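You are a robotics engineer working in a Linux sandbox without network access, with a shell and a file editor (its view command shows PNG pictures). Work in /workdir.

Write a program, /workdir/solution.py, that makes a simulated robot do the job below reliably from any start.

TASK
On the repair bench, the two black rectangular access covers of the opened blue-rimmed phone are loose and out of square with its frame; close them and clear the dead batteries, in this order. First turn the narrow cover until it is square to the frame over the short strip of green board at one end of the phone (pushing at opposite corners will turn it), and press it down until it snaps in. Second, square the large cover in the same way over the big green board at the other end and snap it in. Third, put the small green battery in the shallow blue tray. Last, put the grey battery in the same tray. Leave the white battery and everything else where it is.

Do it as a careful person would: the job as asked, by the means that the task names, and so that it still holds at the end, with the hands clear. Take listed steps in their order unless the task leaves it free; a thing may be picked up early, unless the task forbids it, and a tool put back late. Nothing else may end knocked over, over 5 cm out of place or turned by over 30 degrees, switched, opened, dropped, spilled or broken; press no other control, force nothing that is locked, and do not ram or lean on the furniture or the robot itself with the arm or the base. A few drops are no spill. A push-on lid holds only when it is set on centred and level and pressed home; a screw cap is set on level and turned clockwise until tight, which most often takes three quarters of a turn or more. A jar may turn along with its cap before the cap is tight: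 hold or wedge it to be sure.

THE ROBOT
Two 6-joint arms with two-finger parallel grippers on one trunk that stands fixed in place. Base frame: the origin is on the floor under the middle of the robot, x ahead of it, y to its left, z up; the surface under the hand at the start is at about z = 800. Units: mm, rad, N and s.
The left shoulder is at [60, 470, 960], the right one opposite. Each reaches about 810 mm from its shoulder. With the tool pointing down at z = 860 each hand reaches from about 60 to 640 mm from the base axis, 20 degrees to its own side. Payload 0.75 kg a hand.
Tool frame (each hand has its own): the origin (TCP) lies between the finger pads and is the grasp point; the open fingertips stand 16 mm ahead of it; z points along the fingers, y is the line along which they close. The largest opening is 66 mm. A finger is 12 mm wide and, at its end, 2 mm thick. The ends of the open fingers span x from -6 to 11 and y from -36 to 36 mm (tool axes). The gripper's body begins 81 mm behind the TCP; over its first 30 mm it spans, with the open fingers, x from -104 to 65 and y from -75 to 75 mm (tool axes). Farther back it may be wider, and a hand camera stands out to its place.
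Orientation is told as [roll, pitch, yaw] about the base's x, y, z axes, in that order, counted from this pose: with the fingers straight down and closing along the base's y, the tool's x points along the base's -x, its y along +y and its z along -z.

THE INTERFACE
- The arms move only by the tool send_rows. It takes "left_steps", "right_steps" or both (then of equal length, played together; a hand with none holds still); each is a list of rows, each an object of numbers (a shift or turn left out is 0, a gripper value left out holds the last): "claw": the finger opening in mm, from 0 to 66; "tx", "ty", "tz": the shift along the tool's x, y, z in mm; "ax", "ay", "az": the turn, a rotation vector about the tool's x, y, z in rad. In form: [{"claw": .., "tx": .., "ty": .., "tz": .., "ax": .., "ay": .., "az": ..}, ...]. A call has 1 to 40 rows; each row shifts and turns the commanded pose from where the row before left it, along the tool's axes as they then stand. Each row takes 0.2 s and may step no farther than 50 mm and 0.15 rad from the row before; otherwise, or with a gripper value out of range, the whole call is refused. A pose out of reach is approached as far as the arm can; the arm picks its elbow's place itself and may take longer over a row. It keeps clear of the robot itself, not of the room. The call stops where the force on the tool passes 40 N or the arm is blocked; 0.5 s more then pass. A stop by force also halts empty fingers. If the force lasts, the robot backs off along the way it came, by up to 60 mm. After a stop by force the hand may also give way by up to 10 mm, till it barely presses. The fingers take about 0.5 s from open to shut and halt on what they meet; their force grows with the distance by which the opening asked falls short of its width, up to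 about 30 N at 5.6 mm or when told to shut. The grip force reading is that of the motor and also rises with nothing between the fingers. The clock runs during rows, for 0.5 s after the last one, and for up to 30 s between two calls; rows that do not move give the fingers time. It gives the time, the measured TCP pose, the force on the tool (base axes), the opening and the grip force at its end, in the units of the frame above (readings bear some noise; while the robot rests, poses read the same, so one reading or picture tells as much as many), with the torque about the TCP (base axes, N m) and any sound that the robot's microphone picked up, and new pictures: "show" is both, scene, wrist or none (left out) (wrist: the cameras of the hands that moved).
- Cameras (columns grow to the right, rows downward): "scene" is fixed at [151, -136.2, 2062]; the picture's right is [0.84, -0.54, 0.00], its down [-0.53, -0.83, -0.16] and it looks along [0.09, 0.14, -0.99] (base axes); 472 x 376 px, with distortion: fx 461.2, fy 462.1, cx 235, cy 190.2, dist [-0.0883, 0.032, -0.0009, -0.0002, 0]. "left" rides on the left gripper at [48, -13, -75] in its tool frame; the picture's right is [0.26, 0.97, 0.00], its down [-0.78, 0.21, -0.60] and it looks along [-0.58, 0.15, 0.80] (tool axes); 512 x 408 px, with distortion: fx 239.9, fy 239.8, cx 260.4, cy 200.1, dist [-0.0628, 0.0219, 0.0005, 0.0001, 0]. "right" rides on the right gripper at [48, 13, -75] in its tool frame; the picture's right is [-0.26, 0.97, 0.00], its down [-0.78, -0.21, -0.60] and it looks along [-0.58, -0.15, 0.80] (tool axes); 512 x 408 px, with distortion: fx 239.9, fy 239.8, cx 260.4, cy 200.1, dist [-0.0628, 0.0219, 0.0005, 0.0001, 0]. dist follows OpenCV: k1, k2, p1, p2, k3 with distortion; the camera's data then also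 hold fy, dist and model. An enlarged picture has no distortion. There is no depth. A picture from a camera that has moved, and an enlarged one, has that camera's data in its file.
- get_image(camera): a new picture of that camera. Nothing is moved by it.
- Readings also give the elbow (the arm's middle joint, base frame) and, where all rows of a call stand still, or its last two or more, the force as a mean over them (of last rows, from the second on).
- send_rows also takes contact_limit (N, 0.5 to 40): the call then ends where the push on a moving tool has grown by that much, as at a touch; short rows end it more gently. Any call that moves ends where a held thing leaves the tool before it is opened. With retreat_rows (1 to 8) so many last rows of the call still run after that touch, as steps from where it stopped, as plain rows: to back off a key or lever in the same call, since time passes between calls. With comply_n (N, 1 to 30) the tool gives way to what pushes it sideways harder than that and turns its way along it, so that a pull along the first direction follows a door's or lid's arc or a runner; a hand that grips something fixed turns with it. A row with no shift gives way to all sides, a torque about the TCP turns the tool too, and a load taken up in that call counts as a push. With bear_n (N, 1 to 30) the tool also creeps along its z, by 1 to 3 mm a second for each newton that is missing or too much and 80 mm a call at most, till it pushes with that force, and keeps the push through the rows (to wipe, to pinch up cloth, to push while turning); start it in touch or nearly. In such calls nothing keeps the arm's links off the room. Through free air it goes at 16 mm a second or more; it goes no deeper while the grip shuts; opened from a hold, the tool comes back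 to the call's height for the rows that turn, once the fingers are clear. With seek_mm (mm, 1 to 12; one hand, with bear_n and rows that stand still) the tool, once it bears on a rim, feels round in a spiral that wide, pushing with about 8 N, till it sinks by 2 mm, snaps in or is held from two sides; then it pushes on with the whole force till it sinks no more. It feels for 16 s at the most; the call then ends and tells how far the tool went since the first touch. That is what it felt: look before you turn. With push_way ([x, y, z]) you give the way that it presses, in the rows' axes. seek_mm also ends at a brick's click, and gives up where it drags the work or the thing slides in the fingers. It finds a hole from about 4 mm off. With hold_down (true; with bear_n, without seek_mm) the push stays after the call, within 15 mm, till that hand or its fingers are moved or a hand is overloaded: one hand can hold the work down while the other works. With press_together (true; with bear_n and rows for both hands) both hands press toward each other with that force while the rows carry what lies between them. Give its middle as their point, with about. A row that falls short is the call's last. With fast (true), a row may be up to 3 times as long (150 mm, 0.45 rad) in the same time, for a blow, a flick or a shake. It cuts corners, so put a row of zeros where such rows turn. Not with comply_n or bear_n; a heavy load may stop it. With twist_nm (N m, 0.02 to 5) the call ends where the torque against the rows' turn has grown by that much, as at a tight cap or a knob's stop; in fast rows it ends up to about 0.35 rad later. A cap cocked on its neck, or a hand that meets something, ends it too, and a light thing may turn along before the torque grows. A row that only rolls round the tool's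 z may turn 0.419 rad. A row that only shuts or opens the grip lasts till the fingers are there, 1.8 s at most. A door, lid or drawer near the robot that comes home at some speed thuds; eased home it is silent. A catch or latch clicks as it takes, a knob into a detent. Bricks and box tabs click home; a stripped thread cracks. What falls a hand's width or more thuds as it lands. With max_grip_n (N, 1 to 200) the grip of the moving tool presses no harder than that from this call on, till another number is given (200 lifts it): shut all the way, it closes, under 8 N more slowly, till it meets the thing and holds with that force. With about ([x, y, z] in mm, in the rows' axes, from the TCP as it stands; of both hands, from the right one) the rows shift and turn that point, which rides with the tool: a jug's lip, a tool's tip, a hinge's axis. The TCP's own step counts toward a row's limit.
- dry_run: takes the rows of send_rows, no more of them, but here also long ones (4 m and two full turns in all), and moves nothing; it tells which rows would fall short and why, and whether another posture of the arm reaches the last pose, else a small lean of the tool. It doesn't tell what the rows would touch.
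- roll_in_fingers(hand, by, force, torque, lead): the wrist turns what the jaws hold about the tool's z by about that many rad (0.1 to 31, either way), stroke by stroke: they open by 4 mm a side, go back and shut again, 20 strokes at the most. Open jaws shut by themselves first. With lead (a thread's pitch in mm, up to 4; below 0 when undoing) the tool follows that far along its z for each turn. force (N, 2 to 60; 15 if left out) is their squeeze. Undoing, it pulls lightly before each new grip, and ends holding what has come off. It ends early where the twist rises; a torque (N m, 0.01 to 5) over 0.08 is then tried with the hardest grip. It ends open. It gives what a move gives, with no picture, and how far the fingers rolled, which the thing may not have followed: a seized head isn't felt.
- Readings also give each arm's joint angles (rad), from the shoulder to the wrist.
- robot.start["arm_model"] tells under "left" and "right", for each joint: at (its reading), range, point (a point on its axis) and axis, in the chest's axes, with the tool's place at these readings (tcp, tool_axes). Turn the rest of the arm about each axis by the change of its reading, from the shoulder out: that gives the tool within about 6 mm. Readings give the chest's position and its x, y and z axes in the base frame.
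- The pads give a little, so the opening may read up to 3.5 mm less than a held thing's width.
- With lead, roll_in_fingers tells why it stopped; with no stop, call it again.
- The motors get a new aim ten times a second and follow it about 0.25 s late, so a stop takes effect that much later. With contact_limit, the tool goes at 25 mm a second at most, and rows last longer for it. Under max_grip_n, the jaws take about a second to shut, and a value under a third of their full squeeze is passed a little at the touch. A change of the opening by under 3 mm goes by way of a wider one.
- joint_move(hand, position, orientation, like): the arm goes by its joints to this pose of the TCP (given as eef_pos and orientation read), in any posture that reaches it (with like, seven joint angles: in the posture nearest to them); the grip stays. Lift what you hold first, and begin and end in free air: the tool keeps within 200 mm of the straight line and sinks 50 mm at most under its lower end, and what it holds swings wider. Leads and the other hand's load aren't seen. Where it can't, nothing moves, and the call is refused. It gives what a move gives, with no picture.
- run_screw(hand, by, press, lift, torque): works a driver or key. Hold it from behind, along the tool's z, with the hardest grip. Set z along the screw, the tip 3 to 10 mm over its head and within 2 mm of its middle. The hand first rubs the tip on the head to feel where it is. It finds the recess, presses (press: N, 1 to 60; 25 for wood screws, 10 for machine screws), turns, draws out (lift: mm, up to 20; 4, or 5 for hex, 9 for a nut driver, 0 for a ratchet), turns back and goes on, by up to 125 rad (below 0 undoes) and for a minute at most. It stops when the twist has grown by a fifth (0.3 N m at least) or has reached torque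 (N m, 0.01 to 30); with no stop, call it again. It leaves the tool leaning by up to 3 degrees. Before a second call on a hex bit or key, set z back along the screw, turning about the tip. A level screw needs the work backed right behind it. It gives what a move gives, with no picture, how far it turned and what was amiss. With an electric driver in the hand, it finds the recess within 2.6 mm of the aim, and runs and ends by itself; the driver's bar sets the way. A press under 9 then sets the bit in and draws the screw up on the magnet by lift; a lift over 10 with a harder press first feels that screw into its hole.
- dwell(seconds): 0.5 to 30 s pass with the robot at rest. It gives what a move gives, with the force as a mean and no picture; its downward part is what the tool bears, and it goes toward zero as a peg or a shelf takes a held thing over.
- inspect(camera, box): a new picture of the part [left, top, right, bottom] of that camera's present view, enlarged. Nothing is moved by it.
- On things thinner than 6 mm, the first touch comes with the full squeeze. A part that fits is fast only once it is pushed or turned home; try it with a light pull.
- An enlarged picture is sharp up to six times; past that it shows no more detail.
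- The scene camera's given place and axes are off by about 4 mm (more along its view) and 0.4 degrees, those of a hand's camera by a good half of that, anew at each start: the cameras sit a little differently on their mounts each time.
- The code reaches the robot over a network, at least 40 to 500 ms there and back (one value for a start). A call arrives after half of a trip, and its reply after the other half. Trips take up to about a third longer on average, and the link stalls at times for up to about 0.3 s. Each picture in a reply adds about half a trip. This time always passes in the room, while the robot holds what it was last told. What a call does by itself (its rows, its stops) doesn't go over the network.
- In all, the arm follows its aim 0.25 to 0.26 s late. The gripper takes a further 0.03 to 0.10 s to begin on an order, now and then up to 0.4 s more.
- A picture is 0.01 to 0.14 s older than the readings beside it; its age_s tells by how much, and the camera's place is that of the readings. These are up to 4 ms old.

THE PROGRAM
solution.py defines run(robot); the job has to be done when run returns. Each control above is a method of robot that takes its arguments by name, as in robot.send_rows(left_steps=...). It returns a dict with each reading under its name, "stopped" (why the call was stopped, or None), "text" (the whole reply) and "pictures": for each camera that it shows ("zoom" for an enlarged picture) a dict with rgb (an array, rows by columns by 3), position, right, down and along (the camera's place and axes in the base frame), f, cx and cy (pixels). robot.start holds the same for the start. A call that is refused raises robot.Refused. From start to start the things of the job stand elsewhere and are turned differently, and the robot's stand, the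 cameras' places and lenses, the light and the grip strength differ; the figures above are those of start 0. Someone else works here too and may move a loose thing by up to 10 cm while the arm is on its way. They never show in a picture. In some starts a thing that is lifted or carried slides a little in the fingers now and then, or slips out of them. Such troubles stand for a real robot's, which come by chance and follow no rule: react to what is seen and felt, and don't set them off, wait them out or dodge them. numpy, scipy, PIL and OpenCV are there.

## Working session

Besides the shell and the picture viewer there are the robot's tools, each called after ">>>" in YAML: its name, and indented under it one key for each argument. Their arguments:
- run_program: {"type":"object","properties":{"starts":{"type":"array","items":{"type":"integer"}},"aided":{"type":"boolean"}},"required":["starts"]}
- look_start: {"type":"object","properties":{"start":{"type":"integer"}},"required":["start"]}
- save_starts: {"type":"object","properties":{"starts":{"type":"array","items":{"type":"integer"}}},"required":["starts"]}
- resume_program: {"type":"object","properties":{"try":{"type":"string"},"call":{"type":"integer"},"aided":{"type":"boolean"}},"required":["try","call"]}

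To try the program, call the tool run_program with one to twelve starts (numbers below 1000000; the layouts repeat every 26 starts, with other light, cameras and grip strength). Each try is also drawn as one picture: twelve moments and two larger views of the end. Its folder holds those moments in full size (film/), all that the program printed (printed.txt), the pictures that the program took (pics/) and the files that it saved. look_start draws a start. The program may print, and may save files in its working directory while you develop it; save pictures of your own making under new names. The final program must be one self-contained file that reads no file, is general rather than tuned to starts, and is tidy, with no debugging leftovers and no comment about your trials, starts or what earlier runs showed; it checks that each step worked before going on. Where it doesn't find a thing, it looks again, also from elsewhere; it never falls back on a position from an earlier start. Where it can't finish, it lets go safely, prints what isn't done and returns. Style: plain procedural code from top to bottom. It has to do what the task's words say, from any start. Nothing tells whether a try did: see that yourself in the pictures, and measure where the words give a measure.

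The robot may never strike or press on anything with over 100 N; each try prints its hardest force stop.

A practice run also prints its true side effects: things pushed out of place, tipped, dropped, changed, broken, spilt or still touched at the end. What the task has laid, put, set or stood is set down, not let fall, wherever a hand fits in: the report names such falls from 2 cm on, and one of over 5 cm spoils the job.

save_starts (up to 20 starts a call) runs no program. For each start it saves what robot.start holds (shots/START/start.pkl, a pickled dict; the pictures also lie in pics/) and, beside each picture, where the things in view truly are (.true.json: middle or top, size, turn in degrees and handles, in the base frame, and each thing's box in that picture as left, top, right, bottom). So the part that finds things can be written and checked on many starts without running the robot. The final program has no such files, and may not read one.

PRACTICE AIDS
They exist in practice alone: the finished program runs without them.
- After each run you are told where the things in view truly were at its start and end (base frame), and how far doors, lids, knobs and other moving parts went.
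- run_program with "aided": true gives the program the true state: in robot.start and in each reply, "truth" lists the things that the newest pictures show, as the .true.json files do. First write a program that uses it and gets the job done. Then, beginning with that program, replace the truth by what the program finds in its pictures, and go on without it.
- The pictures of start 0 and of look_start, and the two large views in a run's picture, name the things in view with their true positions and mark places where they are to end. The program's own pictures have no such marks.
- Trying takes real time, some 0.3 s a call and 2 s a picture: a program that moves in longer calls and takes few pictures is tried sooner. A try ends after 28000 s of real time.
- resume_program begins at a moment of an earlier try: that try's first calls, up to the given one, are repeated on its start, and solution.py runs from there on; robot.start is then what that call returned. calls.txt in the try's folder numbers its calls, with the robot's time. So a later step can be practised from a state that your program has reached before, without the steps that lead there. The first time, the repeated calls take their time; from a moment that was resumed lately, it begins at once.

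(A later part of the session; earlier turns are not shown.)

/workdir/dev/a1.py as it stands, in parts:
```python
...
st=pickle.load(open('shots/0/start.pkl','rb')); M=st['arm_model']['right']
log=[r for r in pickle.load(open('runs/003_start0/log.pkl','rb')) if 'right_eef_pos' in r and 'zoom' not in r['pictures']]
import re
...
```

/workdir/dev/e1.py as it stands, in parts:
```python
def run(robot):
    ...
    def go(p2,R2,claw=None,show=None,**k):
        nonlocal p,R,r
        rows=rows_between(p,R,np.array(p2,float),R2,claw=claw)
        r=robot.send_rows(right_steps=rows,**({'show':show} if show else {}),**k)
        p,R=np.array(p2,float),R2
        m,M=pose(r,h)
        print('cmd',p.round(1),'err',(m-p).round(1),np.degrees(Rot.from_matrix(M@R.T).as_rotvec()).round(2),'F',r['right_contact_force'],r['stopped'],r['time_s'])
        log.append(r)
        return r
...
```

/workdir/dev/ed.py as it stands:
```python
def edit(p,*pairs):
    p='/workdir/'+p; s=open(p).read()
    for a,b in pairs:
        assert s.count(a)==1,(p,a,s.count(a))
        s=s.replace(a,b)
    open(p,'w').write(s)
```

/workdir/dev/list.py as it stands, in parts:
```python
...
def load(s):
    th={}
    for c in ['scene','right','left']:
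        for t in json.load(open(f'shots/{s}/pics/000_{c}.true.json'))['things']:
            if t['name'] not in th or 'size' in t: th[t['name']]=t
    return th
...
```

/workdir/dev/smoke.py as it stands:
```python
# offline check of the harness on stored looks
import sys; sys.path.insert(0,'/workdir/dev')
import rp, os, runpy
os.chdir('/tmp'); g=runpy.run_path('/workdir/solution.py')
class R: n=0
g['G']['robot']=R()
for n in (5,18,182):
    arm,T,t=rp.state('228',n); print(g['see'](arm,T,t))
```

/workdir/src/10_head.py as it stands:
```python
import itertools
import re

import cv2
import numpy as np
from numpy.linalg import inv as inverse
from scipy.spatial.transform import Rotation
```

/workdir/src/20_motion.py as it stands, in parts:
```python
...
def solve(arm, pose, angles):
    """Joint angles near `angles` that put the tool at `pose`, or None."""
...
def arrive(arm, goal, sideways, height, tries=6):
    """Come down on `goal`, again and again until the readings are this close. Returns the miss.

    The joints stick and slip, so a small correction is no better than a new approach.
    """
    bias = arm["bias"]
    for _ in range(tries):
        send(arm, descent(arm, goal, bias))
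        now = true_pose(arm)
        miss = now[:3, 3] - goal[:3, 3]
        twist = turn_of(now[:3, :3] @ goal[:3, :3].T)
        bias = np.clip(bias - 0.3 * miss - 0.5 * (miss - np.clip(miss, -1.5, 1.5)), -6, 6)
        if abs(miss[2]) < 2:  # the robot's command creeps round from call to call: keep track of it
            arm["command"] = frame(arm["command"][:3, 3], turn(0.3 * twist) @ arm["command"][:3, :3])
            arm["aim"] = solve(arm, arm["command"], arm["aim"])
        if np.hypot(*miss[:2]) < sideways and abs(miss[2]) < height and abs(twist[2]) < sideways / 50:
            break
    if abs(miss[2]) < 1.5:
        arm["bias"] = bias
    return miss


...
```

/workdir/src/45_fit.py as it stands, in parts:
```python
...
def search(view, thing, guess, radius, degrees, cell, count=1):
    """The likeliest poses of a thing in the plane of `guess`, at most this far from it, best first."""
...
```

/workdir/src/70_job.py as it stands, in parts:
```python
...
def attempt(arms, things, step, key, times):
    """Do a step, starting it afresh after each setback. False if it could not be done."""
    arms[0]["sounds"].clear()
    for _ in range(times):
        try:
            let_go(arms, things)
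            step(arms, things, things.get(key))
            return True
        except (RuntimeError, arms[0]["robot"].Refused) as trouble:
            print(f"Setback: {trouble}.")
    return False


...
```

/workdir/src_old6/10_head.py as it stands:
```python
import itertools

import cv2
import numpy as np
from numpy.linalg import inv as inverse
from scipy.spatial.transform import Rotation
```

```bash
cd /workdir && python3 - <<'E'
import sys; sys.path.insert(0,'dev'); from ed import edit
edit('src/20_motion.py',
('''            arm["aim"] = solve(arm, arm["command"], arm["aim"])
''',''))
edit('src/70_job.py',
('except (RuntimeError, arms[0]["robot"].Refused) as trouble:','except (RuntimeError, ValueError, arms[0]["robot"].Refused) as trouble:'))
edit('src/10_head.py',
('import itertools\n','''"""Close the phone's two covers, then put the green and the grey battery in the tray.

Things are found by fitting models of their edges to pictures: roughly with the fixed camera, then
exactly with a hand's camera, which also shows how far the soft arm is from where it is read to be.
Each cover is pinched by its edges, turned square, let down into its seat and pressed until it snaps.
Each battery is carried low and set down on the tray's floor. Every step ends with a look at its
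result and is begun afresh after a setback.
"""

import itertools
'''))
import pickle
rec=pickle.load(open('runs/047_start425/rec.pkl','rb'))
for i in list(range(48,54))+list(range(62,67)):
    n,k,r=rec[i-1]; print(i,n,len(k.get('right_steps',[])),r.get('right_eef_pos'),r.get('right_contact_force'),r.get('right_grip_width'))
E
dev/mk dev/none.py && python3 dev/smoke.py
```

```text
48 send_rows 4 [424.3, -30.6, 838.2] [1.9, 2.3, 4.9] 65.9
49 send_rows 9 [423.8, -34.6, 821.7] [-7.0, -8.9, 3.9] 65.9
50 send_rows 9 [425.6, -32.1, 825.9] [4.9, 4.9, 6.3] 65.9
51 send_rows 9 [424.3, -34.0, 824.0] [-3.8, -5.7, 4.8] 65.9
52 send_rows 9 [424.3, -35.0, 821.9] [-15.1, -19.5, 1.4] 65.9
53 send_rows 9 [426.4, -31.3, 827.6] [5.7, 6.4, 6.0] 65.9
62 send_rows 4 [425.2, -29.7, 838.7] [3.5, 3.8, 5.1] 65.9
63 send_rows 9 [425.0, -31.8, 823.6] [4.6, 5.7, 5.8] 65.9
64 send_rows 9 [425.0, -32.0, 823.7] [2.5, 3.0, 5.0] 65.9
65 send_rows 9 [424.2, -33.8, 823.2] [-0.4, -2.7, 3.9] 65.9
66 send_rows 9 [425.3, -32.4, 824.9] [4.8, 4.9, 5.4] 65.9
True
True
True
```

>>> run_program:
  starts: [429,430,431,433,434,435,436,437,438,440]

```text
start 429: the program ran to its end; ended at 336 s after 184 calls; force stops 3, the hardest at 52 N; side effects: none; picture: runs/048_start429/film.png
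truly, at the start (base frame, mm): blue opened phone middle [392.0, -126.0, 804.0], turned -160.0 degrees; old green battery middle [270.0, 44.0, 802.0], turned 155.0 degrees; shallow blue tray middle [397.0, 82.0, 806.0], turned -164.0 degrees; worn grey battery middle [317.0, 238.0, 802.0], turned -42.0 degrees; speaker cover middle [375.0, -80.0, 806.0], turned 165.0 degrees; board cover middle [395.0, -183.0, 809.0], turned -94.0 degrees; board brush middle [570.0, 305.0, 807.0], turned -90.0 degrees; red probe lead middle [448.0, 559.0, 802.0]; iron cord middle [657.0, 203.0, 807.0]; black probe lead middle [476.0, 560.0, 802.0]; long tweezers middle [589.0, -153.0, 807.0], turned -88.0 degrees; brass precision screwdriver middle [585.0, -129.0, 809.0], turned -94.0 degrees; blue back cover middle [595.0, 50.0, 805.0], turned -93.0 degrees; work board middle [615.0, -100.0, 802.0], turned -90.0 degrees; new white battery middle [550.0, -270.0, 806.0], turned -90.0 degrees; full glue tube middle [598.0, -205.0, 812.0], turned -90.0 degrees
truly, at the end (base frame, mm): blue opened phone middle [391.0, -126.0, 804.0], turned -160.0 degrees; old green battery middle [407.0, 46.0, 806.0], turned 106.0 degrees; shallow blue tray middle [396.0, 82.0, 806.0], turned -164.0 degrees; worn grey battery middle [389.0, 105.0, 806.0], turned -74.0 degrees; red probe lead middle [448.0, 559.0, 802.0]; black probe lead middle [476.0, 560.0, 802.0]; silver phone middle [590.0, -455.0, 804.0], turned -87.0 degrees; board brush middle [570.0, 305.0, 807.0], turned -90.0 degrees; new white battery middle [550.0, -270.0, 806.0], turned -90.0 degrees; replacement display middle [590.0, -365.0, 801.0], turned -90.0 degrees; board cover middle [408.0, -171.0, 805.0], turned -160.0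 degrees; blue cleaning cloth middle [594.0, -568.0, 801.0]; full glue tube middle [598.0, -205.0, 812.0], turned -90.0 degrees; red probe middle [691.0, 495.0, 805.0], turned 90.0 degrees; black probe middle [691.0, 525.0, 805.0], turned 90.0 degrees; long tweezers middle [589.0, -153.0, 807.0], turned -88.0 degrees
Setback: the left hand stopped in row 1 (left hand): the force on the tool passed its limit at 47 N (the readings are from after the stop).
Setback: the left hand stopped in row 1 (left hand): the force on the tool passed its limit at 52 N (the readings are from after the stop).
Setback: the left hand stopped in row 1 (left hand): the force on the tool passed its limit at 52 N (the readings are from after the stop).
All done.

start 430: the program ran to its end; ended at 204 s after 104 calls; force stops 0; side effects: none; picture: runs/048_start430/film.png
truly, at the start (base frame, mm): blue opened phone middle [357.0, -113.0, 804.0], turned -46.0 degrees; old green battery middle [267.0, 14.0, 802.0], turned -95.0 degrees; shallow blue tray middle [410.0, 130.0, 806.0], turned -159.0 degrees; worn grey battery middle [250.0, 112.0, 802.0], turned 55.0 degrees; speaker cover middle [322.0, -147.0, 806.0], turned -81.0 degrees; board cover middle [407.0, -87.0, 809.0], turned 20.0 degrees; long tweezers middle [589.0, -153.0, 807.0], turned -88.0 degrees; new white battery middle [550.0, -270.0, 806.0], turned -90.0 degrees; brass precision screwdriver middle [585.0, -129.0, 809.0], turned -94.0 degrees; full glue tube middle [598.0, -205.0, 812.0], turned -90.0 degrees; work board middle [615.0, -100.0, 802.0], turned -90.0 degrees; blue back cover middle [595.0, 50.0, 805.0], turned -93.0 degrees; replacement display middle [590.0, -365.0,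 801.0], turned -90.0 degrees; orange opening pick middle [699.0, -157.0, 804.0], turned -70.0 degrees; board brush middle [570.0, 305.0, 807.0], turned -90.0 degrees; rubber band middle [710.0, -105.0, 805.0]
truly, at the end (base frame, mm): blue opened phone middle [355.0, -114.0, 804.0], turned -46.0 degrees; old green battery middle [397.0, 164.0, 806.0], turned -70.0 degrees; shallow blue tray middle [411.0, 127.0, 806.0], turned -159.0 degrees; worn grey battery middle [418.0, 108.0, 806.0], turned 110.0 degrees; red probe lead middle [448.0, 559.0, 802.0]; black probe lead middle [476.0, 560.0, 802.0]; silver phone middle [590.0, -455.0, 804.0], turned -87.0 degrees; new white battery middle [550.0, -270.0, 806.0], turned -90.0 degrees; replacement display middle [590.0, -365.0, 801.0], turned -90.0 degrees; board brush middle [570.0, 305.0, 807.0], turned -90.0 degrees; speaker cover middle [308.0, -160.0, 805.0], turned -46.0 degrees; tool drawer middle [387.0, 461.0, 669.0], slid to 0.0 (shut 0.0, open 340.0); blue cleaning cloth middle [594.0, -568.0, 801.0]; full glue tube middle [598.0, -205.0, 812.0], turned -90.0 degrees; red probe middle [690.0, 495.0, 805.0], turned 90.0 degrees; board cover middle [389.0, -81.0, 805.0], turned -46.0 degrees
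truly, parts that move: tool drawer slides from 0 (shut) to 340 (open) mm: 0 at the start, 0 to 0 on the way, 0 at the end; multimeter dial turns from 0 (shut) to 60 (open) degrees: 0 at the start, 0 to 0 on the way, 0 at the end
All done.

start 431: the program ran to its end; ended at 336 s after 170 calls; force stops 0; side effects: none; picture: runs/048_start431/film.png
truly, at the start (base frame, mm): blue opened phone middle [503.0, -128.0, 804.0], turned -40.0 degrees; old green battery middle [376.0, -66.0, 802.0], turned -91.0 degrees; shallow blue tray middle [377.0, 73.0, 806.0], turned -21.0 degrees; worn grey battery middle [483.0, 217.0, 802.0], turned -165.0 degrees; speaker cover middle [472.0, -166.0, 806.0], turned -74.0 degrees; board cover middle [550.0, -97.0, 809.0], turned 26.0 degrees; long tweezers middle [689.0, -153.0, 807.0], turned -88.0 degrees; new white battery middle [650.0, -270.0, 806.0], turned -90.0 degrees; brass precision screwdriver middle [685.0, -129.0, 809.0], turned -94.0 degrees; full glue tube middle [698.0, -205.0, 812.0], turned -90.0 degrees; work board middle [715.0, -100.0, 802.0], turned -90.0 degrees; blue back cover middle [695.0, 50.0, 805.0], turned -93.0 degrees
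truly, at the end (base frame, mm): blue opened phone middle [490.0, -135.0, 804.0], turned -39.0 degrees; old green battery middle [449.0, 103.0, 806.0], turned -112.0 degrees; shallow blue tray middle [435.0, 71.0, 806.0], turned -22.0 degrees; worn grey battery middle [431.0, 51.0, 806.0], turned 69.0 degrees; red probe lead middle [548.0, 559.0, 802.0]; speaker cover middle [448.0, -186.0, 805.0], turned -39.0 degrees; new white battery middle [650.0, -270.0, 806.0], turned -90.0 degrees; silver phone middle [690.0, -455.0, 804.0], turned -87.0 degrees; replacement display middle [690.0, -365.0, 801.0], turned -90.0 degrees; board cover middle [520.0, -99.0, 805.0], turned -39.0 degrees; blue cleaning cloth middle [694.0, -568.0, 801.0]
truly, parts that move: tool drawer slides from 0 (shut) to 340 (open) mm: 0 at the start, 0 to 0 on the way, 0 at the end
Setback: lost sight of the green battery.
Setback: the left hand stopped in row 22 (left hand): the held thing left the tool.
All done.

start 433: the program ran to its end; ended at 299 s after 159 calls; force stops 0; side effects: none; picture: runs/048_start433/film.png
truly, at the start (base frame, mm): blue opened phone middle [411.0, -136.0, 804.0], turned -80.0 degrees; old green battery middle [325.0, 78.0, 802.0], turned 167.0 degrees; shallow blue tray middle [455.0, 57.0, 806.0], turned -26.0 degrees; worn grey battery middle [322.0, 223.0, 802.0], turned -11.0 degrees; speaker cover middle [363.0, -145.0, 806.0], turned -115.0 degrees; board cover middle [467.0, -143.0, 809.0], turned -14.0 degrees; long tweezers middle [639.0, -153.0, 807.0], turned -88.0 degrees; new white battery middle [600.0, -270.0, 806.0], turned -90.0 degrees; brass precision screwdriver middle [635.0, -129.0, 809.0], turned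 -94.0 degrees; full glue tube middle [648.0, -205.0, 812.0], turned -90.0 degrees; work board middle [665.0, -100.0, 802.0], turned -90.0 degrees; blue back cover middle [645.0, 50.0, 805.0], turned -93.0 degrees; replacement display middle [640.0, -365.0, 801.0], turned -90.0 degrees; board brush middle [620.0, 305.0, 807.0], turned -90.0 degrees
truly, at the end (base frame, mm): blue opened phone middle [406.0, -139.0, 804.0], turned -80.0 degrees; old green battery middle [475.0, 87.0, 806.0], turned -116.0 degrees; shallow blue tray middle [455.0, 52.0, 806.0], turned -26.0 degrees; worn grey battery middle [445.0, 35.0, 806.0], turned -116.0 degrees; red probe lead middle [498.0, 559.0, 802.0]; black probe lead middle [526.0, 560.0, 802.0]; speaker cover middle [340.0, -150.0, 805.0], turned -81.0 degrees; tool drawer middle [437.0, 461.0, 669.0], slid to 0.0 (shut 0.0, open 340.0); new white battery middle [600.0, -270.0, 806.0], turned -90.0 degrees; silver phone middle [640.0, -455.0, 804.0], turned -87.0 degrees; board brush middle [620.0, 305.0, 807.0], turned -90.0 degrees; board cover middle [452.0, -131.0, 805.0], turned -81.0 degrees; replacement display middle [640.0, -365.0, 801.0], turned -90.0 degrees; blue cleaning cloth middle [644.0, -568.0, 801.0]; full glue tube middle [648.0, -205.0, 812.0], turned -90.0 degrees; multimeter dial middle [702.0, 600.0, 835.0], turned to 0.0 degrees (shut 0.0, open 60.0)
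truly, parts that move: tool drawer slides from 0 (shut) to 340 (open) mm: 0 at the start, 0 to 0 on the way, 0 at the end; multimeter dial turns from 0 (shut) to 60 (open) degrees: 0 at the start, 0 to 0 on the way, 0 at the end
Setback: the right hand stopped in row 9 (right hand): the held thing left the tool.
Setback: the fingers did not come down around the green battery.
All done.

start 434: the program ran to its end; ended at 320 s after 155 calls; force stops 0; side effects: none; picture: runs/048_start434/film.png
truly, at the start (base frame, mm): blue opened phone middle [329.0, -80.0, 804.0], turned 57.0 degrees; old green battery middle [303.0, 84.0, 802.0], turned -99.0 degrees; shallow blue tray middle [421.0, 104.0, 806.0], turned -177.0 degrees; worn grey battery middle [290.0, 298.0, 802.0], turned 114.0 degrees; speaker cover middle [370.0, -106.0, 806.0], turned 23.0 degrees; board cover middle [292.0, -37.0, 809.0], turned 123.0 degrees; long tweezers middle [589.0, -103.0, 807.0], turned -88.0 degrees; new white battery middle [550.0, -220.0, 806.0], turned -90.0 degrees; brass precision screwdriver middle [585.0, -79.0, 809.0], turned -94.0 degrees; full glue tube middle [598.0, -155.0, 812.0], turned -90.0 degrees; work board middle [615.0, -50.0, 802.0], turned -90.0 degrees; blue back cover middle [595.0, 100.0, 805.0], turned -93.0 degrees; replacement display middle [590.0, -315.0, 801.0], turned -90.0 degrees; orange opening pick middle [699.0, -107.0, 804.0], turned -70.0 degrees; rubber band middle [710.0, -55.0, 805.0]; screw dish middle [695.0, -210.0, 810.0], turned -90.0 degrees
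truly, at the end (base frame, mm): blue opened phone middle [329.0, -81.0, 804.0], turned 57.0 degrees; old green battery middle [415.0, 80.0, 806.0], turned -88.0 degrees; shallow blue tray middle [417.0, 41.0, 806.0], turned -177.0 degrees; worn grey battery middle [417.0, 21.0, 806.0], turned 92.0 degrees; red probe lead middle [448.0, 609.0, 802.0]; board brush middle [570.0, 355.0, 807.0], turned -90.0 degrees; silver phone middle [590.0, -405.0, 804.0], turned -87.0 degrees; replacement display middle [590.0, -315.0, 801.0], turned -90.0 degrees; blue cleaning cloth middle [594.0, -518.0, 801.0]; new white battery middle [550.0, -220.0, 806.0], turned -90.0 degrees; tool drawer middle [387.0, 511.0, 669.0], slid to 0.0 (shut 0.0, open 340.0); speaker cover middle [384.0, -117.0, 805.0], turned 58.0 degrees; iron cord middle [657.0, 253.0, 807.0]; board cover middle [289.0, -55.0, 805.0], turned 57.0 degrees; full glue tube middle [598.0, -155.0, 812.0], turned -90.0 degrees; gold phone chassis middle [720.0, 445.0, 803.0], turned -90.0 degrees
truly, parts that move: tool drawer slides from 0 (shut) to 340 (open) mm: 0 at the start, 0 to 0 on the way, 0 at the end
Setback: the right hand stopped in row 11 (right hand): the held thing left the tool.
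Setback: the tray has moved.
Setback: the left hand stopped in row 13 (left hand): the held thing left the tool.
All done.

start 435: the program ran to its end; ended at 500 s after 253 calls; force stops 8, the hardest at 54 N; side effects: none; picture: runs/048_start435/film.png
truly, at the start (base frame, mm): blue opened phone middle [442.0, -73.0, 804.0], turned -18.0 degrees; old green battery middle [291.0, 15.0, 802.0], turned 139.0 degrees; shallow blue tray middle [454.0, 120.0, 806.0], turned -109.0 degrees; worn grey battery middle [340.0, 294.0, 802.0], turned 138.0 degrees; speaker cover middle [427.0, -120.0, 806.0], turned -53.0 degrees; board cover middle [475.0, -27.0, 809.0], turned 47.0 degrees; long tweezers middle [639.0, -103.0, 807.0], turned -88.0 degrees; new white battery middle [600.0, -220.0, 806.0], turned -90.0 degrees; brass precision screwdriver middle [635.0, -79.0, 809.0], turned -94.0 degrees; full glue tube middle [648.0, -155.0, 812.0], turned -90.0 degrees; work board middle [665.0, -50.0, 802.0], turned -90.0 degrees; board brush middle [620.0, 355.0, 807.0], turned -90.0 degrees; blue back cover middle [645.0, 100.0, 805.0], turned -93.0 degrees; replacement display middle [640.0, -315.0, 801.0], turned -90.0 degrees; iron cord middle [707.0, 253.0, 807.0]
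truly, at the end (base frame, mm): blue opened phone middle [440.0, -75.0, 804.0], turned -19.0 degrees; old green battery middle [418.0, 132.0, 806.0], turned 162.0 degrees; shallow blue tray middle [454.0, 120.0, 806.0], turned -109.0 degrees; worn grey battery middle [334.0, 298.0, 802.0], turned 138.0 degrees; red probe lead middle [498.0, 609.0, 802.0]; black probe lead middle [526.0, 610.0, 802.0]; speaker cover middle [419.0, -137.0, 805.0], turned -18.0 degrees; board brush middle [620.0, 355.0, 807.0], turned -90.0 degrees; silver phone middle [640.0, -405.0, 804.0], turned -87.0 degrees; tool drawer middle [437.0, 511.0, 669.0], slid to 0.0 (shut 0.0, open 340.0); replacement display middle [640.0, -315.0, 801.0], turned -90.0 degrees; blue cleaning cloth middle [644.0, -518.0, 801.0]; new white battery middle [600.0, -220.0, 806.0], turned -90.0 degrees
truly, parts that move: tool drawer slides from 0 (shut) to 340 (open) mm: 0 at the start, 0 to 0 on the way, 0 at the end; display drawer slides from 0 (shut) to 340 (open) mm: 0 at the start, 0 to 0 on the way, 0 at the end
Setback: the left hand stopped in row 1 (left hand): the force on the tool passed its limit at 49 N (the readings are from after the stop).
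Setback: the left hand stopped in row 1 (left hand): the force on the tool passed its limit at 49 N (the readings are from after the stop).
Setback: the left hand stopped in row 1 (left hand): the force on the tool passed its limit at 48 N (the readings are from after the stop).
Setback: the left hand stopped in row 1 (left hand): the force on the tool passed its limit at 50 N (the readings are from after the stop).
Setback: the left hand stopped in row 1 (left hand): the force on the tool passed its limit at 41 N (the readings are from after the stop).
Setback: the left hand stopped in row 1 (left hand): the force on the tool passed its limit at 54 N (the readings are from after the stop).
Setback: the left hand stopped in row 1 (left hand): the force on the tool passed its limit at 43 N (the readings are from after the stop).
Setback: the left hand stopped in row 1 (left hand): the force on the tool passed its limit at 43 N (the readings are from after the stop).
Not done: grey battery

start 436: the program ran to its end; ended at 299 s after 156 calls; force stops 0; side effects: none; picture: runs/048_start436/film.png
truly, at the start (base frame, mm): blue opened phone middle [463.0, -116.0, 804.0], turned -9.0 degrees; old green battery middle [343.0, 47.0, 802.0], turned -85.0 degrees; shallow blue tray middle [475.0, 196.0, 806.0], turned -92.0 degrees; worn grey battery middle [298.0, 133.0, 802.0], turned -161.0 degrees; speaker cover middle [456.0, -165.0, 806.0], turned -44.0 degrees; board cover middle [488.0, -65.0, 809.0], turned 57.0 degrees; board brush middle [620.0, 305.0, 807.0], turned -90.0 degrees; red probe lead middle [498.0, 559.0, 802.0]; black probe lead middle [526.0, 560.0, 802.0]; long tweezers middle [639.0, -153.0, 807.0], turned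 -88.0 degrees; new white battery middle [600.0, -270.0, 806.0], turned -90.0 degrees; brass precision screwdriver middle [635.0, -129.0, 809.0], turned -94.0 degrees; iron cord middle [707.0, 203.0, 807.0]; full glue tube middle [648.0, -205.0, 812.0], turned -90.0 degrees; work board middle [665.0, -100.0, 802.0], turned -90.0 degrees; tool drawer middle [437.0, 461.0, 669.0], slid to 0.0 (shut 0.0, open 340.0)
truly, at the end (base frame, mm): blue opened phone middle [461.0, -119.0, 804.0], turned -9.0 degrees; old green battery middle [512.0, 195.0, 806.0], turned -2.0 degrees; shallow blue tray middle [475.0, 196.0, 806.0], turned -92.0 degrees; worn grey battery middle [453.0, 196.0, 806.0], turned 178.0 degrees; red probe lead middle [498.0, 559.0, 802.0]; black probe lead middle [526.0, 560.0, 802.0]; speaker cover middle [451.0, -184.0, 805.0], turned -9.0 degrees; silver phone middle [640.0, -455.0, 804.0], turned -87.0 degrees; new white battery middle [600.0, -270.0, 806.0], turned -90.0 degrees; tool drawer middle [437.0, 461.0, 669.0], slid to 0.0 (shut 0.0, open 340.0); replacement display middle [640.0, -365.0, 801.0], turned -90.0 degrees; board brush middle [620.0, 305.0, 807.0], turned -90.0 degrees; blue cleaning cloth middle [644.0, -568.0, 801.0]; full glue tube middle [648.0, -205.0, 812.0], turned -90.0 degrees; board cover middle [468.0, -72.0, 805.0], turned -9.0 degrees
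truly, parts that move: tool drawer slides from 0 (shut) to 340 (open) mm: 0 at the start, 0 to 0 on the way, 0 at the end
Setback: the large cover is not in the fingers.
All done.

start 437: the program ran to its end; ended at 246 s after 131 calls; force stops 0; side effects: none; picture: runs/048_start437/film.png
truly, at the start (base frame, mm): blue opened phone middle [339.0, -104.0, 804.0], turned -127.0 degrees; old green battery middle [353.0, 17.0, 802.0], turned -4.0 degrees; shallow blue tray middle [470.0, 60.0, 806.0], turned -90.0 degrees; worn grey battery middle [283.0, 214.0, 802.0], turned -13.0 degrees; board cover middle [373.0, -149.0, 809.0], turned -61.0 degrees; speaker cover middle [299.0, -75.0, 806.0], turned -161.0 degrees; long tweezers middle [639.0, -153.0, 807.0], turned -88.0 degrees; new white battery middle [600.0, -270.0, 806.0], turned -90.0 degrees; brass precision screwdriver middle [635.0, -129.0, 809.0], turned -94.0 degrees; full glue tube middle [648.0, -205.0, 812.0], turned -90.0 degrees; work board middle [665.0, -100.0, 802.0], turned -90.0 degrees; blue back cover middle [645.0, 50.0, 805.0], turned -93.0 degrees; board brush middle [620.0, 305.0, 807.0], turned -90.0 degrees; replacement display middle [640.0, -365.0, 801.0], turned -90.0 degrees
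truly, at the end (base frame, mm): blue opened phone middle [336.0, -105.0, 804.0], turned -125.0 degrees; old green battery middle [433.0, 59.0, 806.0], turned 0.0 degrees; shallow blue tray middle [472.0, 57.0, 806.0], turned -90.0 degrees; worn grey battery middle [494.0, 58.0, 806.0], turned 0.0 degrees; red probe lead middle [498.0, 559.0, 802.0]; black probe lead middle [526.0, 560.0, 802.0]; board cover middle [375.0, -132.0, 805.0], turned -125.0 degrees; new white battery middle [600.0, -270.0, 806.0], turned -90.0 degrees; tool drawer middle [437.0, 461.0, 669.0], slid to 0.0 (shut 0.0, open 340.0); silver phone middle [640.0, -455.0, 804.0], turned -87.0 degrees; board brush middle [620.0, 305.0, 807.0], turned -90.0 degrees; replacement display middle [640.0, -365.0, 801.0], turned -90.0 degrees; blue cleaning cloth middle [644.0, -568.0, 801.0]; speaker cover middle [282.0, -67.0, 805.0], turned -126.0 degrees; full glue tube middle [648.0, -205.0, 812.0], turned -90.0 degrees
truly, parts that move: tool drawer slides from 0 (shut) to 340 (open) mm: 0 at the start, 0 to 0 on the way, 0 at the end
All done.

start 438: the program ran to its end; ended at 325 s after 138 calls; force stops 0; side effects: none; picture: runs/048_start438/film.png
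truly, at the start (base frame, mm): blue opened phone middle [429.0, -106.0, 804.0], turned -61.0 degrees; old green battery middle [402.0, 136.0, 802.0], turned -102.0 degrees; shallow blue tray middle [511.0, 96.0, 806.0], turned -177.0 degrees; worn grey battery middle [418.0, 228.0, 802.0], turned 7.0 degrees; speaker cover middle [386.0, -130.0, 806.0], turned -96.0 degrees; board cover middle [484.0, -94.0, 809.0], turned 5.0 degrees
truly, at the end (base frame, mm): blue opened phone middle [430.0, -105.0, 804.0], turned -61.0 degrees; old green battery middle [510.0, 134.0, 806.0], turned -87.0 degrees; shallow blue tray middle [514.0, 96.0, 806.0], turned -177.0 degrees; worn grey battery middle [515.0, 74.0, 806.0], turned -86.0 degrees; red probe lead middle [548.0, 559.0, 802.0]; black probe lead middle [576.0, 560.0, 802.0]; speaker cover middle [372.0, -136.0, 805.0], turned -61.0 degrees; new white battery middle [650.0, -270.0, 806.0], turned -90.0 degrees; silver phone middle [690.0, -455.0, 804.0], turned -87.0 degrees; replacement display middle [690.0, -365.0, 801.0], turned -90.0 degrees; board cover middle [472.0, -82.0, 805.0], turned -61.0 degrees; blue cleaning cloth middle [694.0, -568.0, 801.0]
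truly, parts that move: tool drawer slides from 0 (shut) to 340 (open) mm: 0 at the start, 0 to 0 on the way, 0 at the end
All done.

start 440: the program ran to its end; ended at 251 s after 133 calls; force stops 0; side effects: none; picture: runs/048_start440/film.png
truly, at the start (base frame, mm): blue opened phone middle [364.0, -90.0, 804.0], turned 149.0 degrees; old green battery middle [245.0, 93.0, 802.0], turned -75.0 degrees; shallow blue tray middle [408.0, 92.0, 806.0], turned -104.0 degrees; worn grey battery middle [289.0, 310.0, 802.0], turned -74.0 degrees; speaker cover middle [388.0, -48.0, 806.0], turned 115.0 degrees; board cover middle [322.0, -128.0, 809.0], turned -145.0 degrees; board brush middle [570.0, 355.0, 807.0], turned -90.0 degrees; long tweezers middle [589.0, -103.0, 807.0], turned -88.0 degrees; brass precision screwdriver middle [585.0, -79.0, 809.0], turned -94.0 degrees; red probe lead middle [448.0, 609.0, 802.0]; black probe lead middle [476.0, 610.0, 802.0]; work board middle [615.0, -50.0, 802.0], turned -90.0 degrees; blue back cover middle [595.0, 100.0, 805.0], turned -93.0 degrees; full glue tube middle [598.0, -155.0, 812.0], turned -90.0 degrees; new white battery middle [550.0, -220.0, 806.0], turned -90.0 degrees; iron cord middle [657.0, 253.0, 807.0]
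truly, at the end (base frame, mm): blue opened phone middle [362.0, -95.0, 804.0], turned 152.0 degrees; old green battery middle [445.0, 84.0, 806.0], turned -14.0 degrees; shallow blue tray middle [408.0, 92.0, 806.0], turned -104.0 degrees; worn grey battery middle [385.0, 98.0, 806.0], turned -104.0 degrees; red probe lead middle [448.0, 609.0, 802.0]; black probe lead middle [476.0, 610.0, 802.0]; board brush middle [570.0, 355.0, 807.0], turned -90.0 degrees; silver phone middle [590.0, -405.0, 804.0], turned -87.0 degrees; replacement display middle [590.0, -315.0, 801.0], turned -90.0 degrees; blue cleaning cloth middle [594.0, -518.0, 801.0]; board cover middle [340.0, -137.0, 805.0], turned 152.0 degrees; new white battery middle [550.0, -220.0, 806.0], turned -90.0 degrees; tool drawer middle [387.0, 511.0, 669.0], slid to 0.0 (shut 0.0, open 340.0); iron cord middle [657.0, 253.0, 807.0]; red probe middle [691.0, 545.0, 805.0], turned 90.0 degrees; multimeter dial middle [652.0, 650.0, 835.0], turned to 0.0 degrees (shut 0.0, open 60.0)
truly, parts that move: tool drawer slides from 0 (shut) to 340 (open) mm: 0 at the start, 0 to 0 on the way, 0 at the end; multimeter dial turns from 0 (shut) to 60 (open) degrees: 0 at the start, 0 to 0 on the way, 0 at the end
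All done.
```

```bash
cd /workdir; dev/sum 429 430 431 433 434 435 436 437 438 440 | grep -v -E "^survey 3|^moves|move off"
```

```text
--- 429
!! SETBACK 115 the left hand row 1 (left hand): the force on the tool passed its limit at 47 N (the readings are from after the stop)
!! SETBACK 135 the left hand row 1 (left hand): the force on the tool passed its limit at 52 N (the readings are from after the stop)
!! SETBACK 155 the left hand row 1 (left hand): the force on the tool passed its limit at 52 N (the readings are from after the stop)
END calls 184 t 335.6 cpu 39
3 1 3 2 1 6 1 3 1 2 5 1 1 5 1 1 5 1 1 2 1 
--- 430
END calls 104 t 203.5 cpu 30
1 4 1 1 1 1 2 1 
--- 431
slide phone [-26.02 -20.22 0 ]
 116 r H z821.3 (any tray -) tray - rel [1.1 -39.9 19 0.4 -0.6 -90 ] base [376.8 72.2 -21.7] err [-0.2 -1.4 -2 ] NOT SEEN
!! SETBACK 116 lost sight of the green battery
 123 l z860.8 (any tray 0.99/0.41/0.06) tray - rel [1.6 -36.4 3 0 0 -89.6] base [376.8 72.2 -21.7] err [0 0 0] NOT SEEN
 125 l z933.0 (any tray 0.95/0.46/0.08) tray - rel [1.6 -36.4 3 0 0 -89.6] base [376.8 72.2 -21.7] err [0 0 0] NOT SEEN
survey 127 (any phone 0.93/1/0.25) (any tray 0.86/1/0.30) (any green 0.80/1/0.34) (any grey 1.00/1/0.29) [([496.7, -134.5, -39.5]), ([368.4, 39.7, -110.7]), ([491.6, 217.
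!! SETBACK 162 the left hand row 22 (left hand): the held thing left the tool
END calls 170 t 336.1 cpu 52
3 6 4 2 1 3 2 6 2 2 1 2 2 1 1 1 1 
--- 433
!! SETBACK 45 the right hand row 9 (right hand): the held thing left the tool
!! SETBACK 108 the fingers did not come down around the green battery
END calls 159 t 299.1 cpu 38
1 3 4 1 1 5 2 6 2 1 5 3 2 2 1 
--- 434
!! SETBACK 46 the right hand row 11 (right hand): the held thing left the tool
 85 l z858.7 (any tray 0.99/0.41/0.04) tray - [423.9 101.6 800 0 0 2.3] err [-0.4 1.4 0 ] NOT SEEN
!! SETBACK 87 the tray has moved
!! SETBACK 126 the left hand row 13 (left hand): the held thing left the tool
 133 l z860.0 (any grey 1.00/0.49/0.09) grey - [342.1 156.4 803 0 0 102.4] err [0.6 2.8 0.9] NOT SEEN
END calls 155 t 319.6 cpu 43
2 6 1 1 1 2 3 2 4 2 1 1 1 1 
--- 435
!! SETBACK 107 the left hand row 1 (left hand): the force on the tool passed its limit at 49 N (the readings are from after the stop)
!! SETBACK 127 the left hand row 1 (left hand): the force on the tool passed its limit at 49 N (the readings are from after the stop)
!! SETBACK 147 the left hand row 1 (left hand): the force on the tool passed its limit at 48 N (the readings are from after the stop)
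!! SETBACK 167 the left hand row 1 (left hand): the force on the tool passed its limit at 50 N (the readings are from after the stop)
!! SETBACK 187 the left hand row 1 (left hand): the force on the tool passed its limit at 41 N (the readings are from after the stop)
!! SETBACK 207 the left hand row 1 (left hand): the force on the tool passed its limit at 54 N (the readings are from after the stop)
!! SETBACK 227 the left hand row 1 (left hand): the force on the tool passed its limit at 43 N (the readings are from after the stop)
!! SETBACK 247 the left hand row 1 (left hand): the force on the tool passed its limit at 43 N (the readings are from after the stop)
END calls 253 t 499.6 cpu 49
2 3 5 1 2 5 1 5 1 1 5 1 1 5 1 1 5 1 1 5 1 1 5 1 1 5 1 1 5 1 1 
--- 436
 width 47.8 58.0
!! SETBACK 57 the large cover is not in the fingers
END calls 156 t 298.5 cpu 38
1 5 6 3 5 1 4 4 1 6 1 3 1 2 5 
--- 437
 push home 67
END calls 131 t 246.1 cpu 34
1 4 5 1 2 1 2 1 1 4 1 1 2 
--- 438
slide green battery [-22.83 10.19 0 ]
END calls 138 t 324.5 cpu 35
1 4 1 5 6 6 1 3 1 2 2 
--- 440
 push home 32
END calls 133 t 251.1 cpu 30
5 3 1 3 1 6 3 3 2 2 1 
```

```bash
cd /workdir && E='s/x/x/' W=170 dev/lg 435 76 130; python3 - <<'E'
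import pickle
for s,rng in (('435',range(99,109)),('429',range(107,117))):
    rec=pickle.load(open('runs/048_start%s/rec.pkl'%s,'rb'))
    for i in rng:
        n,k,r=rec[i-1]; print(i,n,len(k.get('left_steps',[])),r.get('left_eef_pos'),r.get('left_contact_force'),r.get('left_grip_width'),r.get('left_grip_force'),r.get('left_joint angles'))
E
E='s/x/x/' W=170 dev/lg 429 100 116;  E='s/x/x/' W=170 dev/lg 429 160 184; W=200 dev/lg 435 | head -2;  W=200 dev/lg 429 | head -2
```

```text
 85 l H z823.6 tray 0.98/0.69/0.08 green 0.79/0.87/0.07 rel [1.6 40.9 21.7 -0.1 -0.5 89.5] base [457.1 119.4 73.7] err [5.8 -2.7 1.6] 
 arrive x1 b [-0.1 -0.1 -0.4] [0.3 0.3 1.2] z811.3 [0.1 0.2 0.1]
 87 l H z812.3 tray 0.98/0.67/0.07 green 0.93/0.86/0.06 rel [0.5 38 10.4 0 -0.3 90.2] base [456.5 119 73.6] err [5.6 -2.7 1.6] 
 92 l z860.4 tray 0.99/0.81/0.07 green 0.95/1/0.06 rel [-0.1 37.8 3.7 0 0 90.4] base [457.1 119.5 74 ] err [6 -2.8 1.6] 
== grey battery 92 t 173.1
 94 l z861.1 grey 0.96/1/0.01 [341.1 293 800 0 0 139.9] err [4.9 -3.1 1.2] 
plan left [0 0 -90] [-22 90] [337 553]
 96 l z863.8 tray 0.98/0.63/0.06 [453.8 119.9 800 0 0 74.2] err [5.6 -3.5 1.6] 
 98 l z845.5 grey 0.95/1/0.01 [344.5 294 800 0 0 139.6] err [5.2 -2.7 1.4] 
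 100 l z816.8 grey 0.90/1/0.01 [343.8 293.5 800 0 0 139.4] err [5.5 -2.6 1.3] 
 arrive x5 b [-0.1 -0.1 -0.4] [0.9 -0.4 3.7] z799.0 [-0.3 -0.4 0.5]
!! SETBACK 107 the left hand row 1 (left hand): the force on the tool passed its limit at 49 N (the readings are from after the stop)
 recover 110
 arrive x1 b [-0.1 -0.1 -0.4] [0.7 -0.5 2.1] z862.9 [-0.1 -0.5 0.1]
 arrive x1 b [-0 0 -0.7] [-0.2 -0.3 1.1] z865.0 [-0.2 -0.2 0 ]
== grey battery 112 t 211.2
 114 l z860.8 grey 0.95/1/0.05 [340.2 293.9 800 0 0 139.8] err [4.9 -2.7 1.2] 
plan left [0 0 -90] [-22 90] [335 550]
 116 l z861.9 tray 0.98/0.64/0.05 [454 119.9 800 0 0 74.1] err [5.3 -3.4 1.6] 
 118 l z844.7 grey 0.97/1/0.01 [343.7 294.9 800 0 0 139.6] err [5 -2.7 1.4] 
 120 l z815.2 grey 0.87/1/0.01 [343.1 294.4 800 0 0 139.3] err [5.4 -2.6 1.3] 
 arrive x5 b [-0.1 -0.1 -0.4] [1.1 -0.5 3.4] z799.0 [0.1 -0.3 0.7]
!! SETBACK 127 the left hand row 1 (left hand): the force on the tool passed its limit at 49 N (the readings are from after the stop)
 recover 130
 arrive x1 b [-0.1 -0.1 -0.4] [0.6 -0.9 3 ] z863.0 [-0.5 -0.6 0.6]
 arrive x1 b [-0.2 -0.4 -0.3] [0.4 1 0 ] z866.0 [0.2 0 -0.3]
== grey battery 132 t 252.5
99 send_rows 5 [344.8, 296.8, 829.8] [1.3, -1.9, 7.1] 64.9 0.1 [0.576, 0.211, 0.0, 2.143, -0.07, 0.791, 1.489]
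100 get_image 0 None None None None None
101 send_rows 4 [344.6, 297.2, 829.2] [1.4, -1.3, 6.0] 64.9 0.1 [0.576, 0.211, 0.0, 2.145, -0.07, 0.791, 1.489]
102 send_rows 9 [344.8, 295.5, 815.6] [-2.6, 4.0, 13.4] 64.9 0.5 [0.579, 0.248, 0.0, 2.15, -0.072, 0.747, 1.497]
103 send_rows 9 [343.8, 296.5, 815.6] [1.2, 0.5, 24.3] 66.1 2.1 [0.578, 0.246, 0.0, 2.155, -0.07, 0.745, 1.494]
104 send_rows 9 [344.1, 296.1, 815.6] [-3.4, 2.7, 27.6] 66.1 2.0 [0.579, 0.246, 0.0, 2.154, -0.072, 0.745, 1.501]
105 send_rows 9 [343.7, 296.2, 815.6] [-4.1, 2.4, 28.8] 66.1 1.9 [0.578, 0.244, 0.0, 2.157, -0.068, 0.744, 1.503]
106 send_rows 9 [344.7, 296.2, 815.7] [-0.1, 1.5, 35.4] 66.1 2.4 [0.578, 0.246, 0.0, 2.155, -0.073, 0.74, 1.501]
107 send_rows 4 [343.5, 296.9, 815.5] [-4.3, 3.1, 0.0] 63.4 0.0 [0.574, 0.243, 0.0, 2.159, -0.065, 0.742, 1.489]
108 send_rows 4 [343.8, 297.2, 815.5] [-1.7, 1.6, 0.0] 63.5 0.2 [0.576, 0.243, 0.0, 2.159, -0.07, 0.742, 1.494]
107 send_rows 5 [320.9, 239.0, 830.5] [2.8, -3.3, 7.3] 64.8 0.1 [0.759, 0.23, 0.0, 2.108, -0.084, 0.775, 1.564]
108 get_image 0 None None None None None
109 send_rows 4 [320.7, 239.6, 829.4] [1.9, -0.9, 7.0] 64.8 0.2 [0.757, 0.234, 0.0, 2.11, -0.084, 0.771, 1.564]
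110 send_rows 9 [319.8, 236.6, 816.4] [-0.9, 1.6, 14.3] 64.8 0.1 [0.764, 0.267, 0.0, 2.119, -0.084, 0.724, 1.567]
111 send_rows 9 [320.1, 236.8, 816.3] [1.9, -1.4, 19.7] 65.5 1.8 [0.763, 0.267, 0.0, 2.119, -0.082, 0.724, 1.573]
112 send_rows 9 [320.1, 237.2, 816.5] [1.0, 1.1, 25.5] 65.6 1.5 [0.763, 0.265, 0.0, 2.121, -0.087, 0.724, 1.578]
113 send_rows 9 [319.6, 236.2, 816.5] [0.4, 0.4, 28.2] 65.5 2.1 [0.764, 0.265, 0.0, 2.121, -0.08, 0.723, 1.574]
114 send_rows 9 [320.0, 236.9, 816.3] [0.0, 1.0, 33.0] 65.7 3.7 [0.763, 0.265, 0.0, 2.121, -0.082, 0.723, 1.578]
115 send_rows 4 [318.1, 238.7, 816.0] [5.1, -3.8, 4.1] 63.4 3.0 [0.759, 0.264, 0.0, 2.124, -0.077, 0.728, 1.571]
116 send_rows 4 [318.9, 237.9, 816.6] [1.3, -1.0, 3.3] 66.1 0.1 [0.763, 0.264, 0.0, 2.124, -0.084, 0.724, 1.581]
 100 l z857.1 tray 1.00/0.50/0.05 green 0.96/1/0.05 rel [0.4 -38.5 6.2 -0.9 1.5 89.9] base [400.8 75.9 12.4] err [3.6 -2.2 2.9] 
== grey battery 100 t 190.8
 102 l z860.5 grey 0.97/1/0.05 [321.3 232.4 800 0 0 -46.5] err [2.8 -2.8 2.1] 
plan left [0 0 90] [22 -90] [359 508]
 104 l z861.0 tray 1.00/0.69/0.06 [401.2 78.3 800 0 0 12.1] err [4.5 -1.6 3 ] 
 106 l z845.1 grey 0.99/1/0.06 [320.7 238.3 800 0 0 -47 ] err [3.3 -1.2 3.5] 
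 108 l z816.3 grey 0.93/1/0.07 [320.2 236.6 800 0 0 -47.3] err [3.6 -1.1 3.4] 
 arrive x5 b [-0.6 -0.6 0.8] [0.6 -0.4 3.1] z799.0 [-0.3 -0.3 0.6]
!! SETBACK 115 the left hand row 1 (left hand): the force on the tool passed its limit at 47 N (the readings are from after the stop)
 recover 118
 arrive x1 b [-0.6 -0.6 0.8] [0.9 -1.7 4.5] z862.6 [-0.4 -1.1 0 ]
 arrive x1 b [-0.6 -0.6 0.7] [-0.1 -0.2 0.1] z867.1 [-0.2 0.1 -0.2]
== grey battery 120 t 225.1
 162 l z859.0 grey 0.95/1/0.05 [315.2 239.4 800 0 0 -45.3] err [3.9 -1.4 3.3] 
plan left [0 0 90] [22 -90] [342 499]
 164 l z858.7 tray 1.00/0.66/0.06 [400.4 78.8 800 0 0 12 ] err [4.3 -1.4 3.1] 
 166 l z844.2 grey 1.00/1/0.07 [314.6 244 800 0 0 -45.3] err [3.4 -1.1 3.5] 
 168 l z814.7 grey 0.95/1/0.08 [314.1 242.3 800 0 0 -45.7] err [3.8 -1 3.4] 
 arrive x2 b [-0.6 -0.6 0.8] [0 0.1 2.8] z799.0 [0.2 0.2 0.2]
 176 l H z821.9 tray 0.98/0.53/0.08 grey 0.95/0.88/0.05 rel [0.4 23.7 20.2 0.1 0 -89.5] base [398.2 78.5 11.3] err [4.5 -1 2.9] 
 arrive x1 b [-0.5 -0.7 1.1] [-0.4 0.3 -0.9] z811.1 [0.3 0 0 ]
 178 l H z809.8 tray 0.98/0.48/0.02 grey 0.94/0.89/0.04 rel [0.2 22.8 8 0 0.3 -89.9] base [398.2 78.6 11.2] err [4.1 -1.1 2.9] 
 183 l z857.1 tray 1.00/0.67/0.05 grey 0.96/1/0.04 rel [-0.2 23.2 3.7 0 0 -90.1] base [398.8 79.4 11.7] err [4 -1.2 3 ] 
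moves [0 0.5 0.4] [1 1.1 1.7]
END calls 184 t 335.6 cpu 39
tips right [1.9 -1.5 14.3]
tips left [3.3 -2.2 18.4]
tips right [2.7 0.3 14.4]
tips left [0.9 -0.5 17.8]
```

```bash
cd /workdir && cat > dev/z1.py <<'E'
import glob,re,pickle,numpy as np,os
R={'green':[],'grey':[],'narrow':[],'large':[]}; F=[]
for d in sorted(glob.glob('runs/0[34]*')):
    if int(d[5:8])<32 or not os.path.exists(d+'/rec.pkl') or not os.path.exists(d+'/log.txt'): continue
    cur=None; tips={}; seen=set(); rec=pickle.load(open(d+'/rec.pkl','rb'))
    for l in open(d+'/log.txt'):
        l=re.sub(' +',' ',l).replace('[ ','[')
        if l.startswith('tips'): tips[l.split()[1][0]]=float(l.strip().strip(']').split()[-1])
        if l.startswith('=='): cur=l.split()[1]
        m=re.match(r' (\d+) ([lr]) ',l)
        if m: n,side=int(m[1]),m[2]; last=l
        m=re.search(r'arrive x(\d) b \[.*?\] \[(.*?)\] z(\d+\.\d)',l)
        if m and cur in('green','grey') and float(m[3])<799.2 and cur not in seen and ' H ' not in last:
            seen.add(cur); s={'l':'left','r':'right'}[side]
            R[cur].append((float(m[2].split()[2])-1,tips.get(side,np.nan),rec[n+int(m[1])][2][s+'_contact_force'][2],rec[n][2][s+'_contact_force'][2]))
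    for i,(nm,k,r) in enumerate(rec):
        for s in('left','right'):
            if len(k.get(s+'_steps',[]))==9 and r[s+'_eef_pos'][2]>824 and not r['stopped']: F.append(r[s+'_contact_force'][2])
for k in('green','grey'):
    a=np.array(R[k]); print(k,len(a),'z over bench',a[:,0].mean().round(2),a[:,0].std().round(2),np.percentile(a[:,0],[0,10,50,90,100]),'corr tipz',np.corrcoef(a[:,0],a[:,1])[0,1].round(2),np.polyfit(a[:,1],a[:,0],1)[0].round(2),'F',np.percentile(a[:,2],[0,10,50,90,100]).round(1),'F before',np.percentile(a[:,3],[0,50,100]).round(1))
print(np.percentile(F,[1,10,50,90,99]))
E
python3 dev/z1.py; python3 - <<'E'
import json,glob
for f in sorted(glob.glob('/workdir/shots/*/pics/*scene*.true.json'))[:40:8]:
    t=json.load(open(f)); t=t if isinstance(t,list) else t.get('things',t)
    print([(x.get('name'),x.get('size')) for x in t if 'battery' in x.get('name','')])
E
```

```text
green 32 z over bench 1.42 0.99 [0.2 0.7 1.3 1.8 6.2] corr tipz 0.46 0.23 F [ 6.8  8.3 12.8 19.2 25.3] F before [2.4 5.  6.9]
grey 23 z over bench 1.13 0.54 [-0.1   0.56  1.    1.58  2.7 ] corr tipz 0.31 0.09 F [ 6.5  8.9 13.5 20.  35.4] F before [0.6 6.  7. ]
[-2.1    2.8    4.9    6.21   7.921]
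[('old green battery', [44.0, 60.0, 5.0]), ('worn grey battery', [61.0, 73.0, 5.0])]
[('old green battery', [44.0, 60.0, 5.0]), ('worn grey battery', [61.0, 73.0, 5.0]), ('new white battery', [61.0, 73.0, 4.0])]
[('old green battery', [44.0, 60.0, 5.0]), ('worn grey battery', [61.0, 73.0, 5.0])]
[('old green battery', [44.0, 60.0, 5.0]), ('worn grey battery', [61.0, 73.0, 5.0]), ('new white battery', [61.0, 73.0, 4.0])]
[('old green battery', [44.0, 60.0, 5.0]), ('worn grey battery', [61.0, 73.0, 5.0]), ('new white battery', [61.0, 73.0, 4.0])]
```

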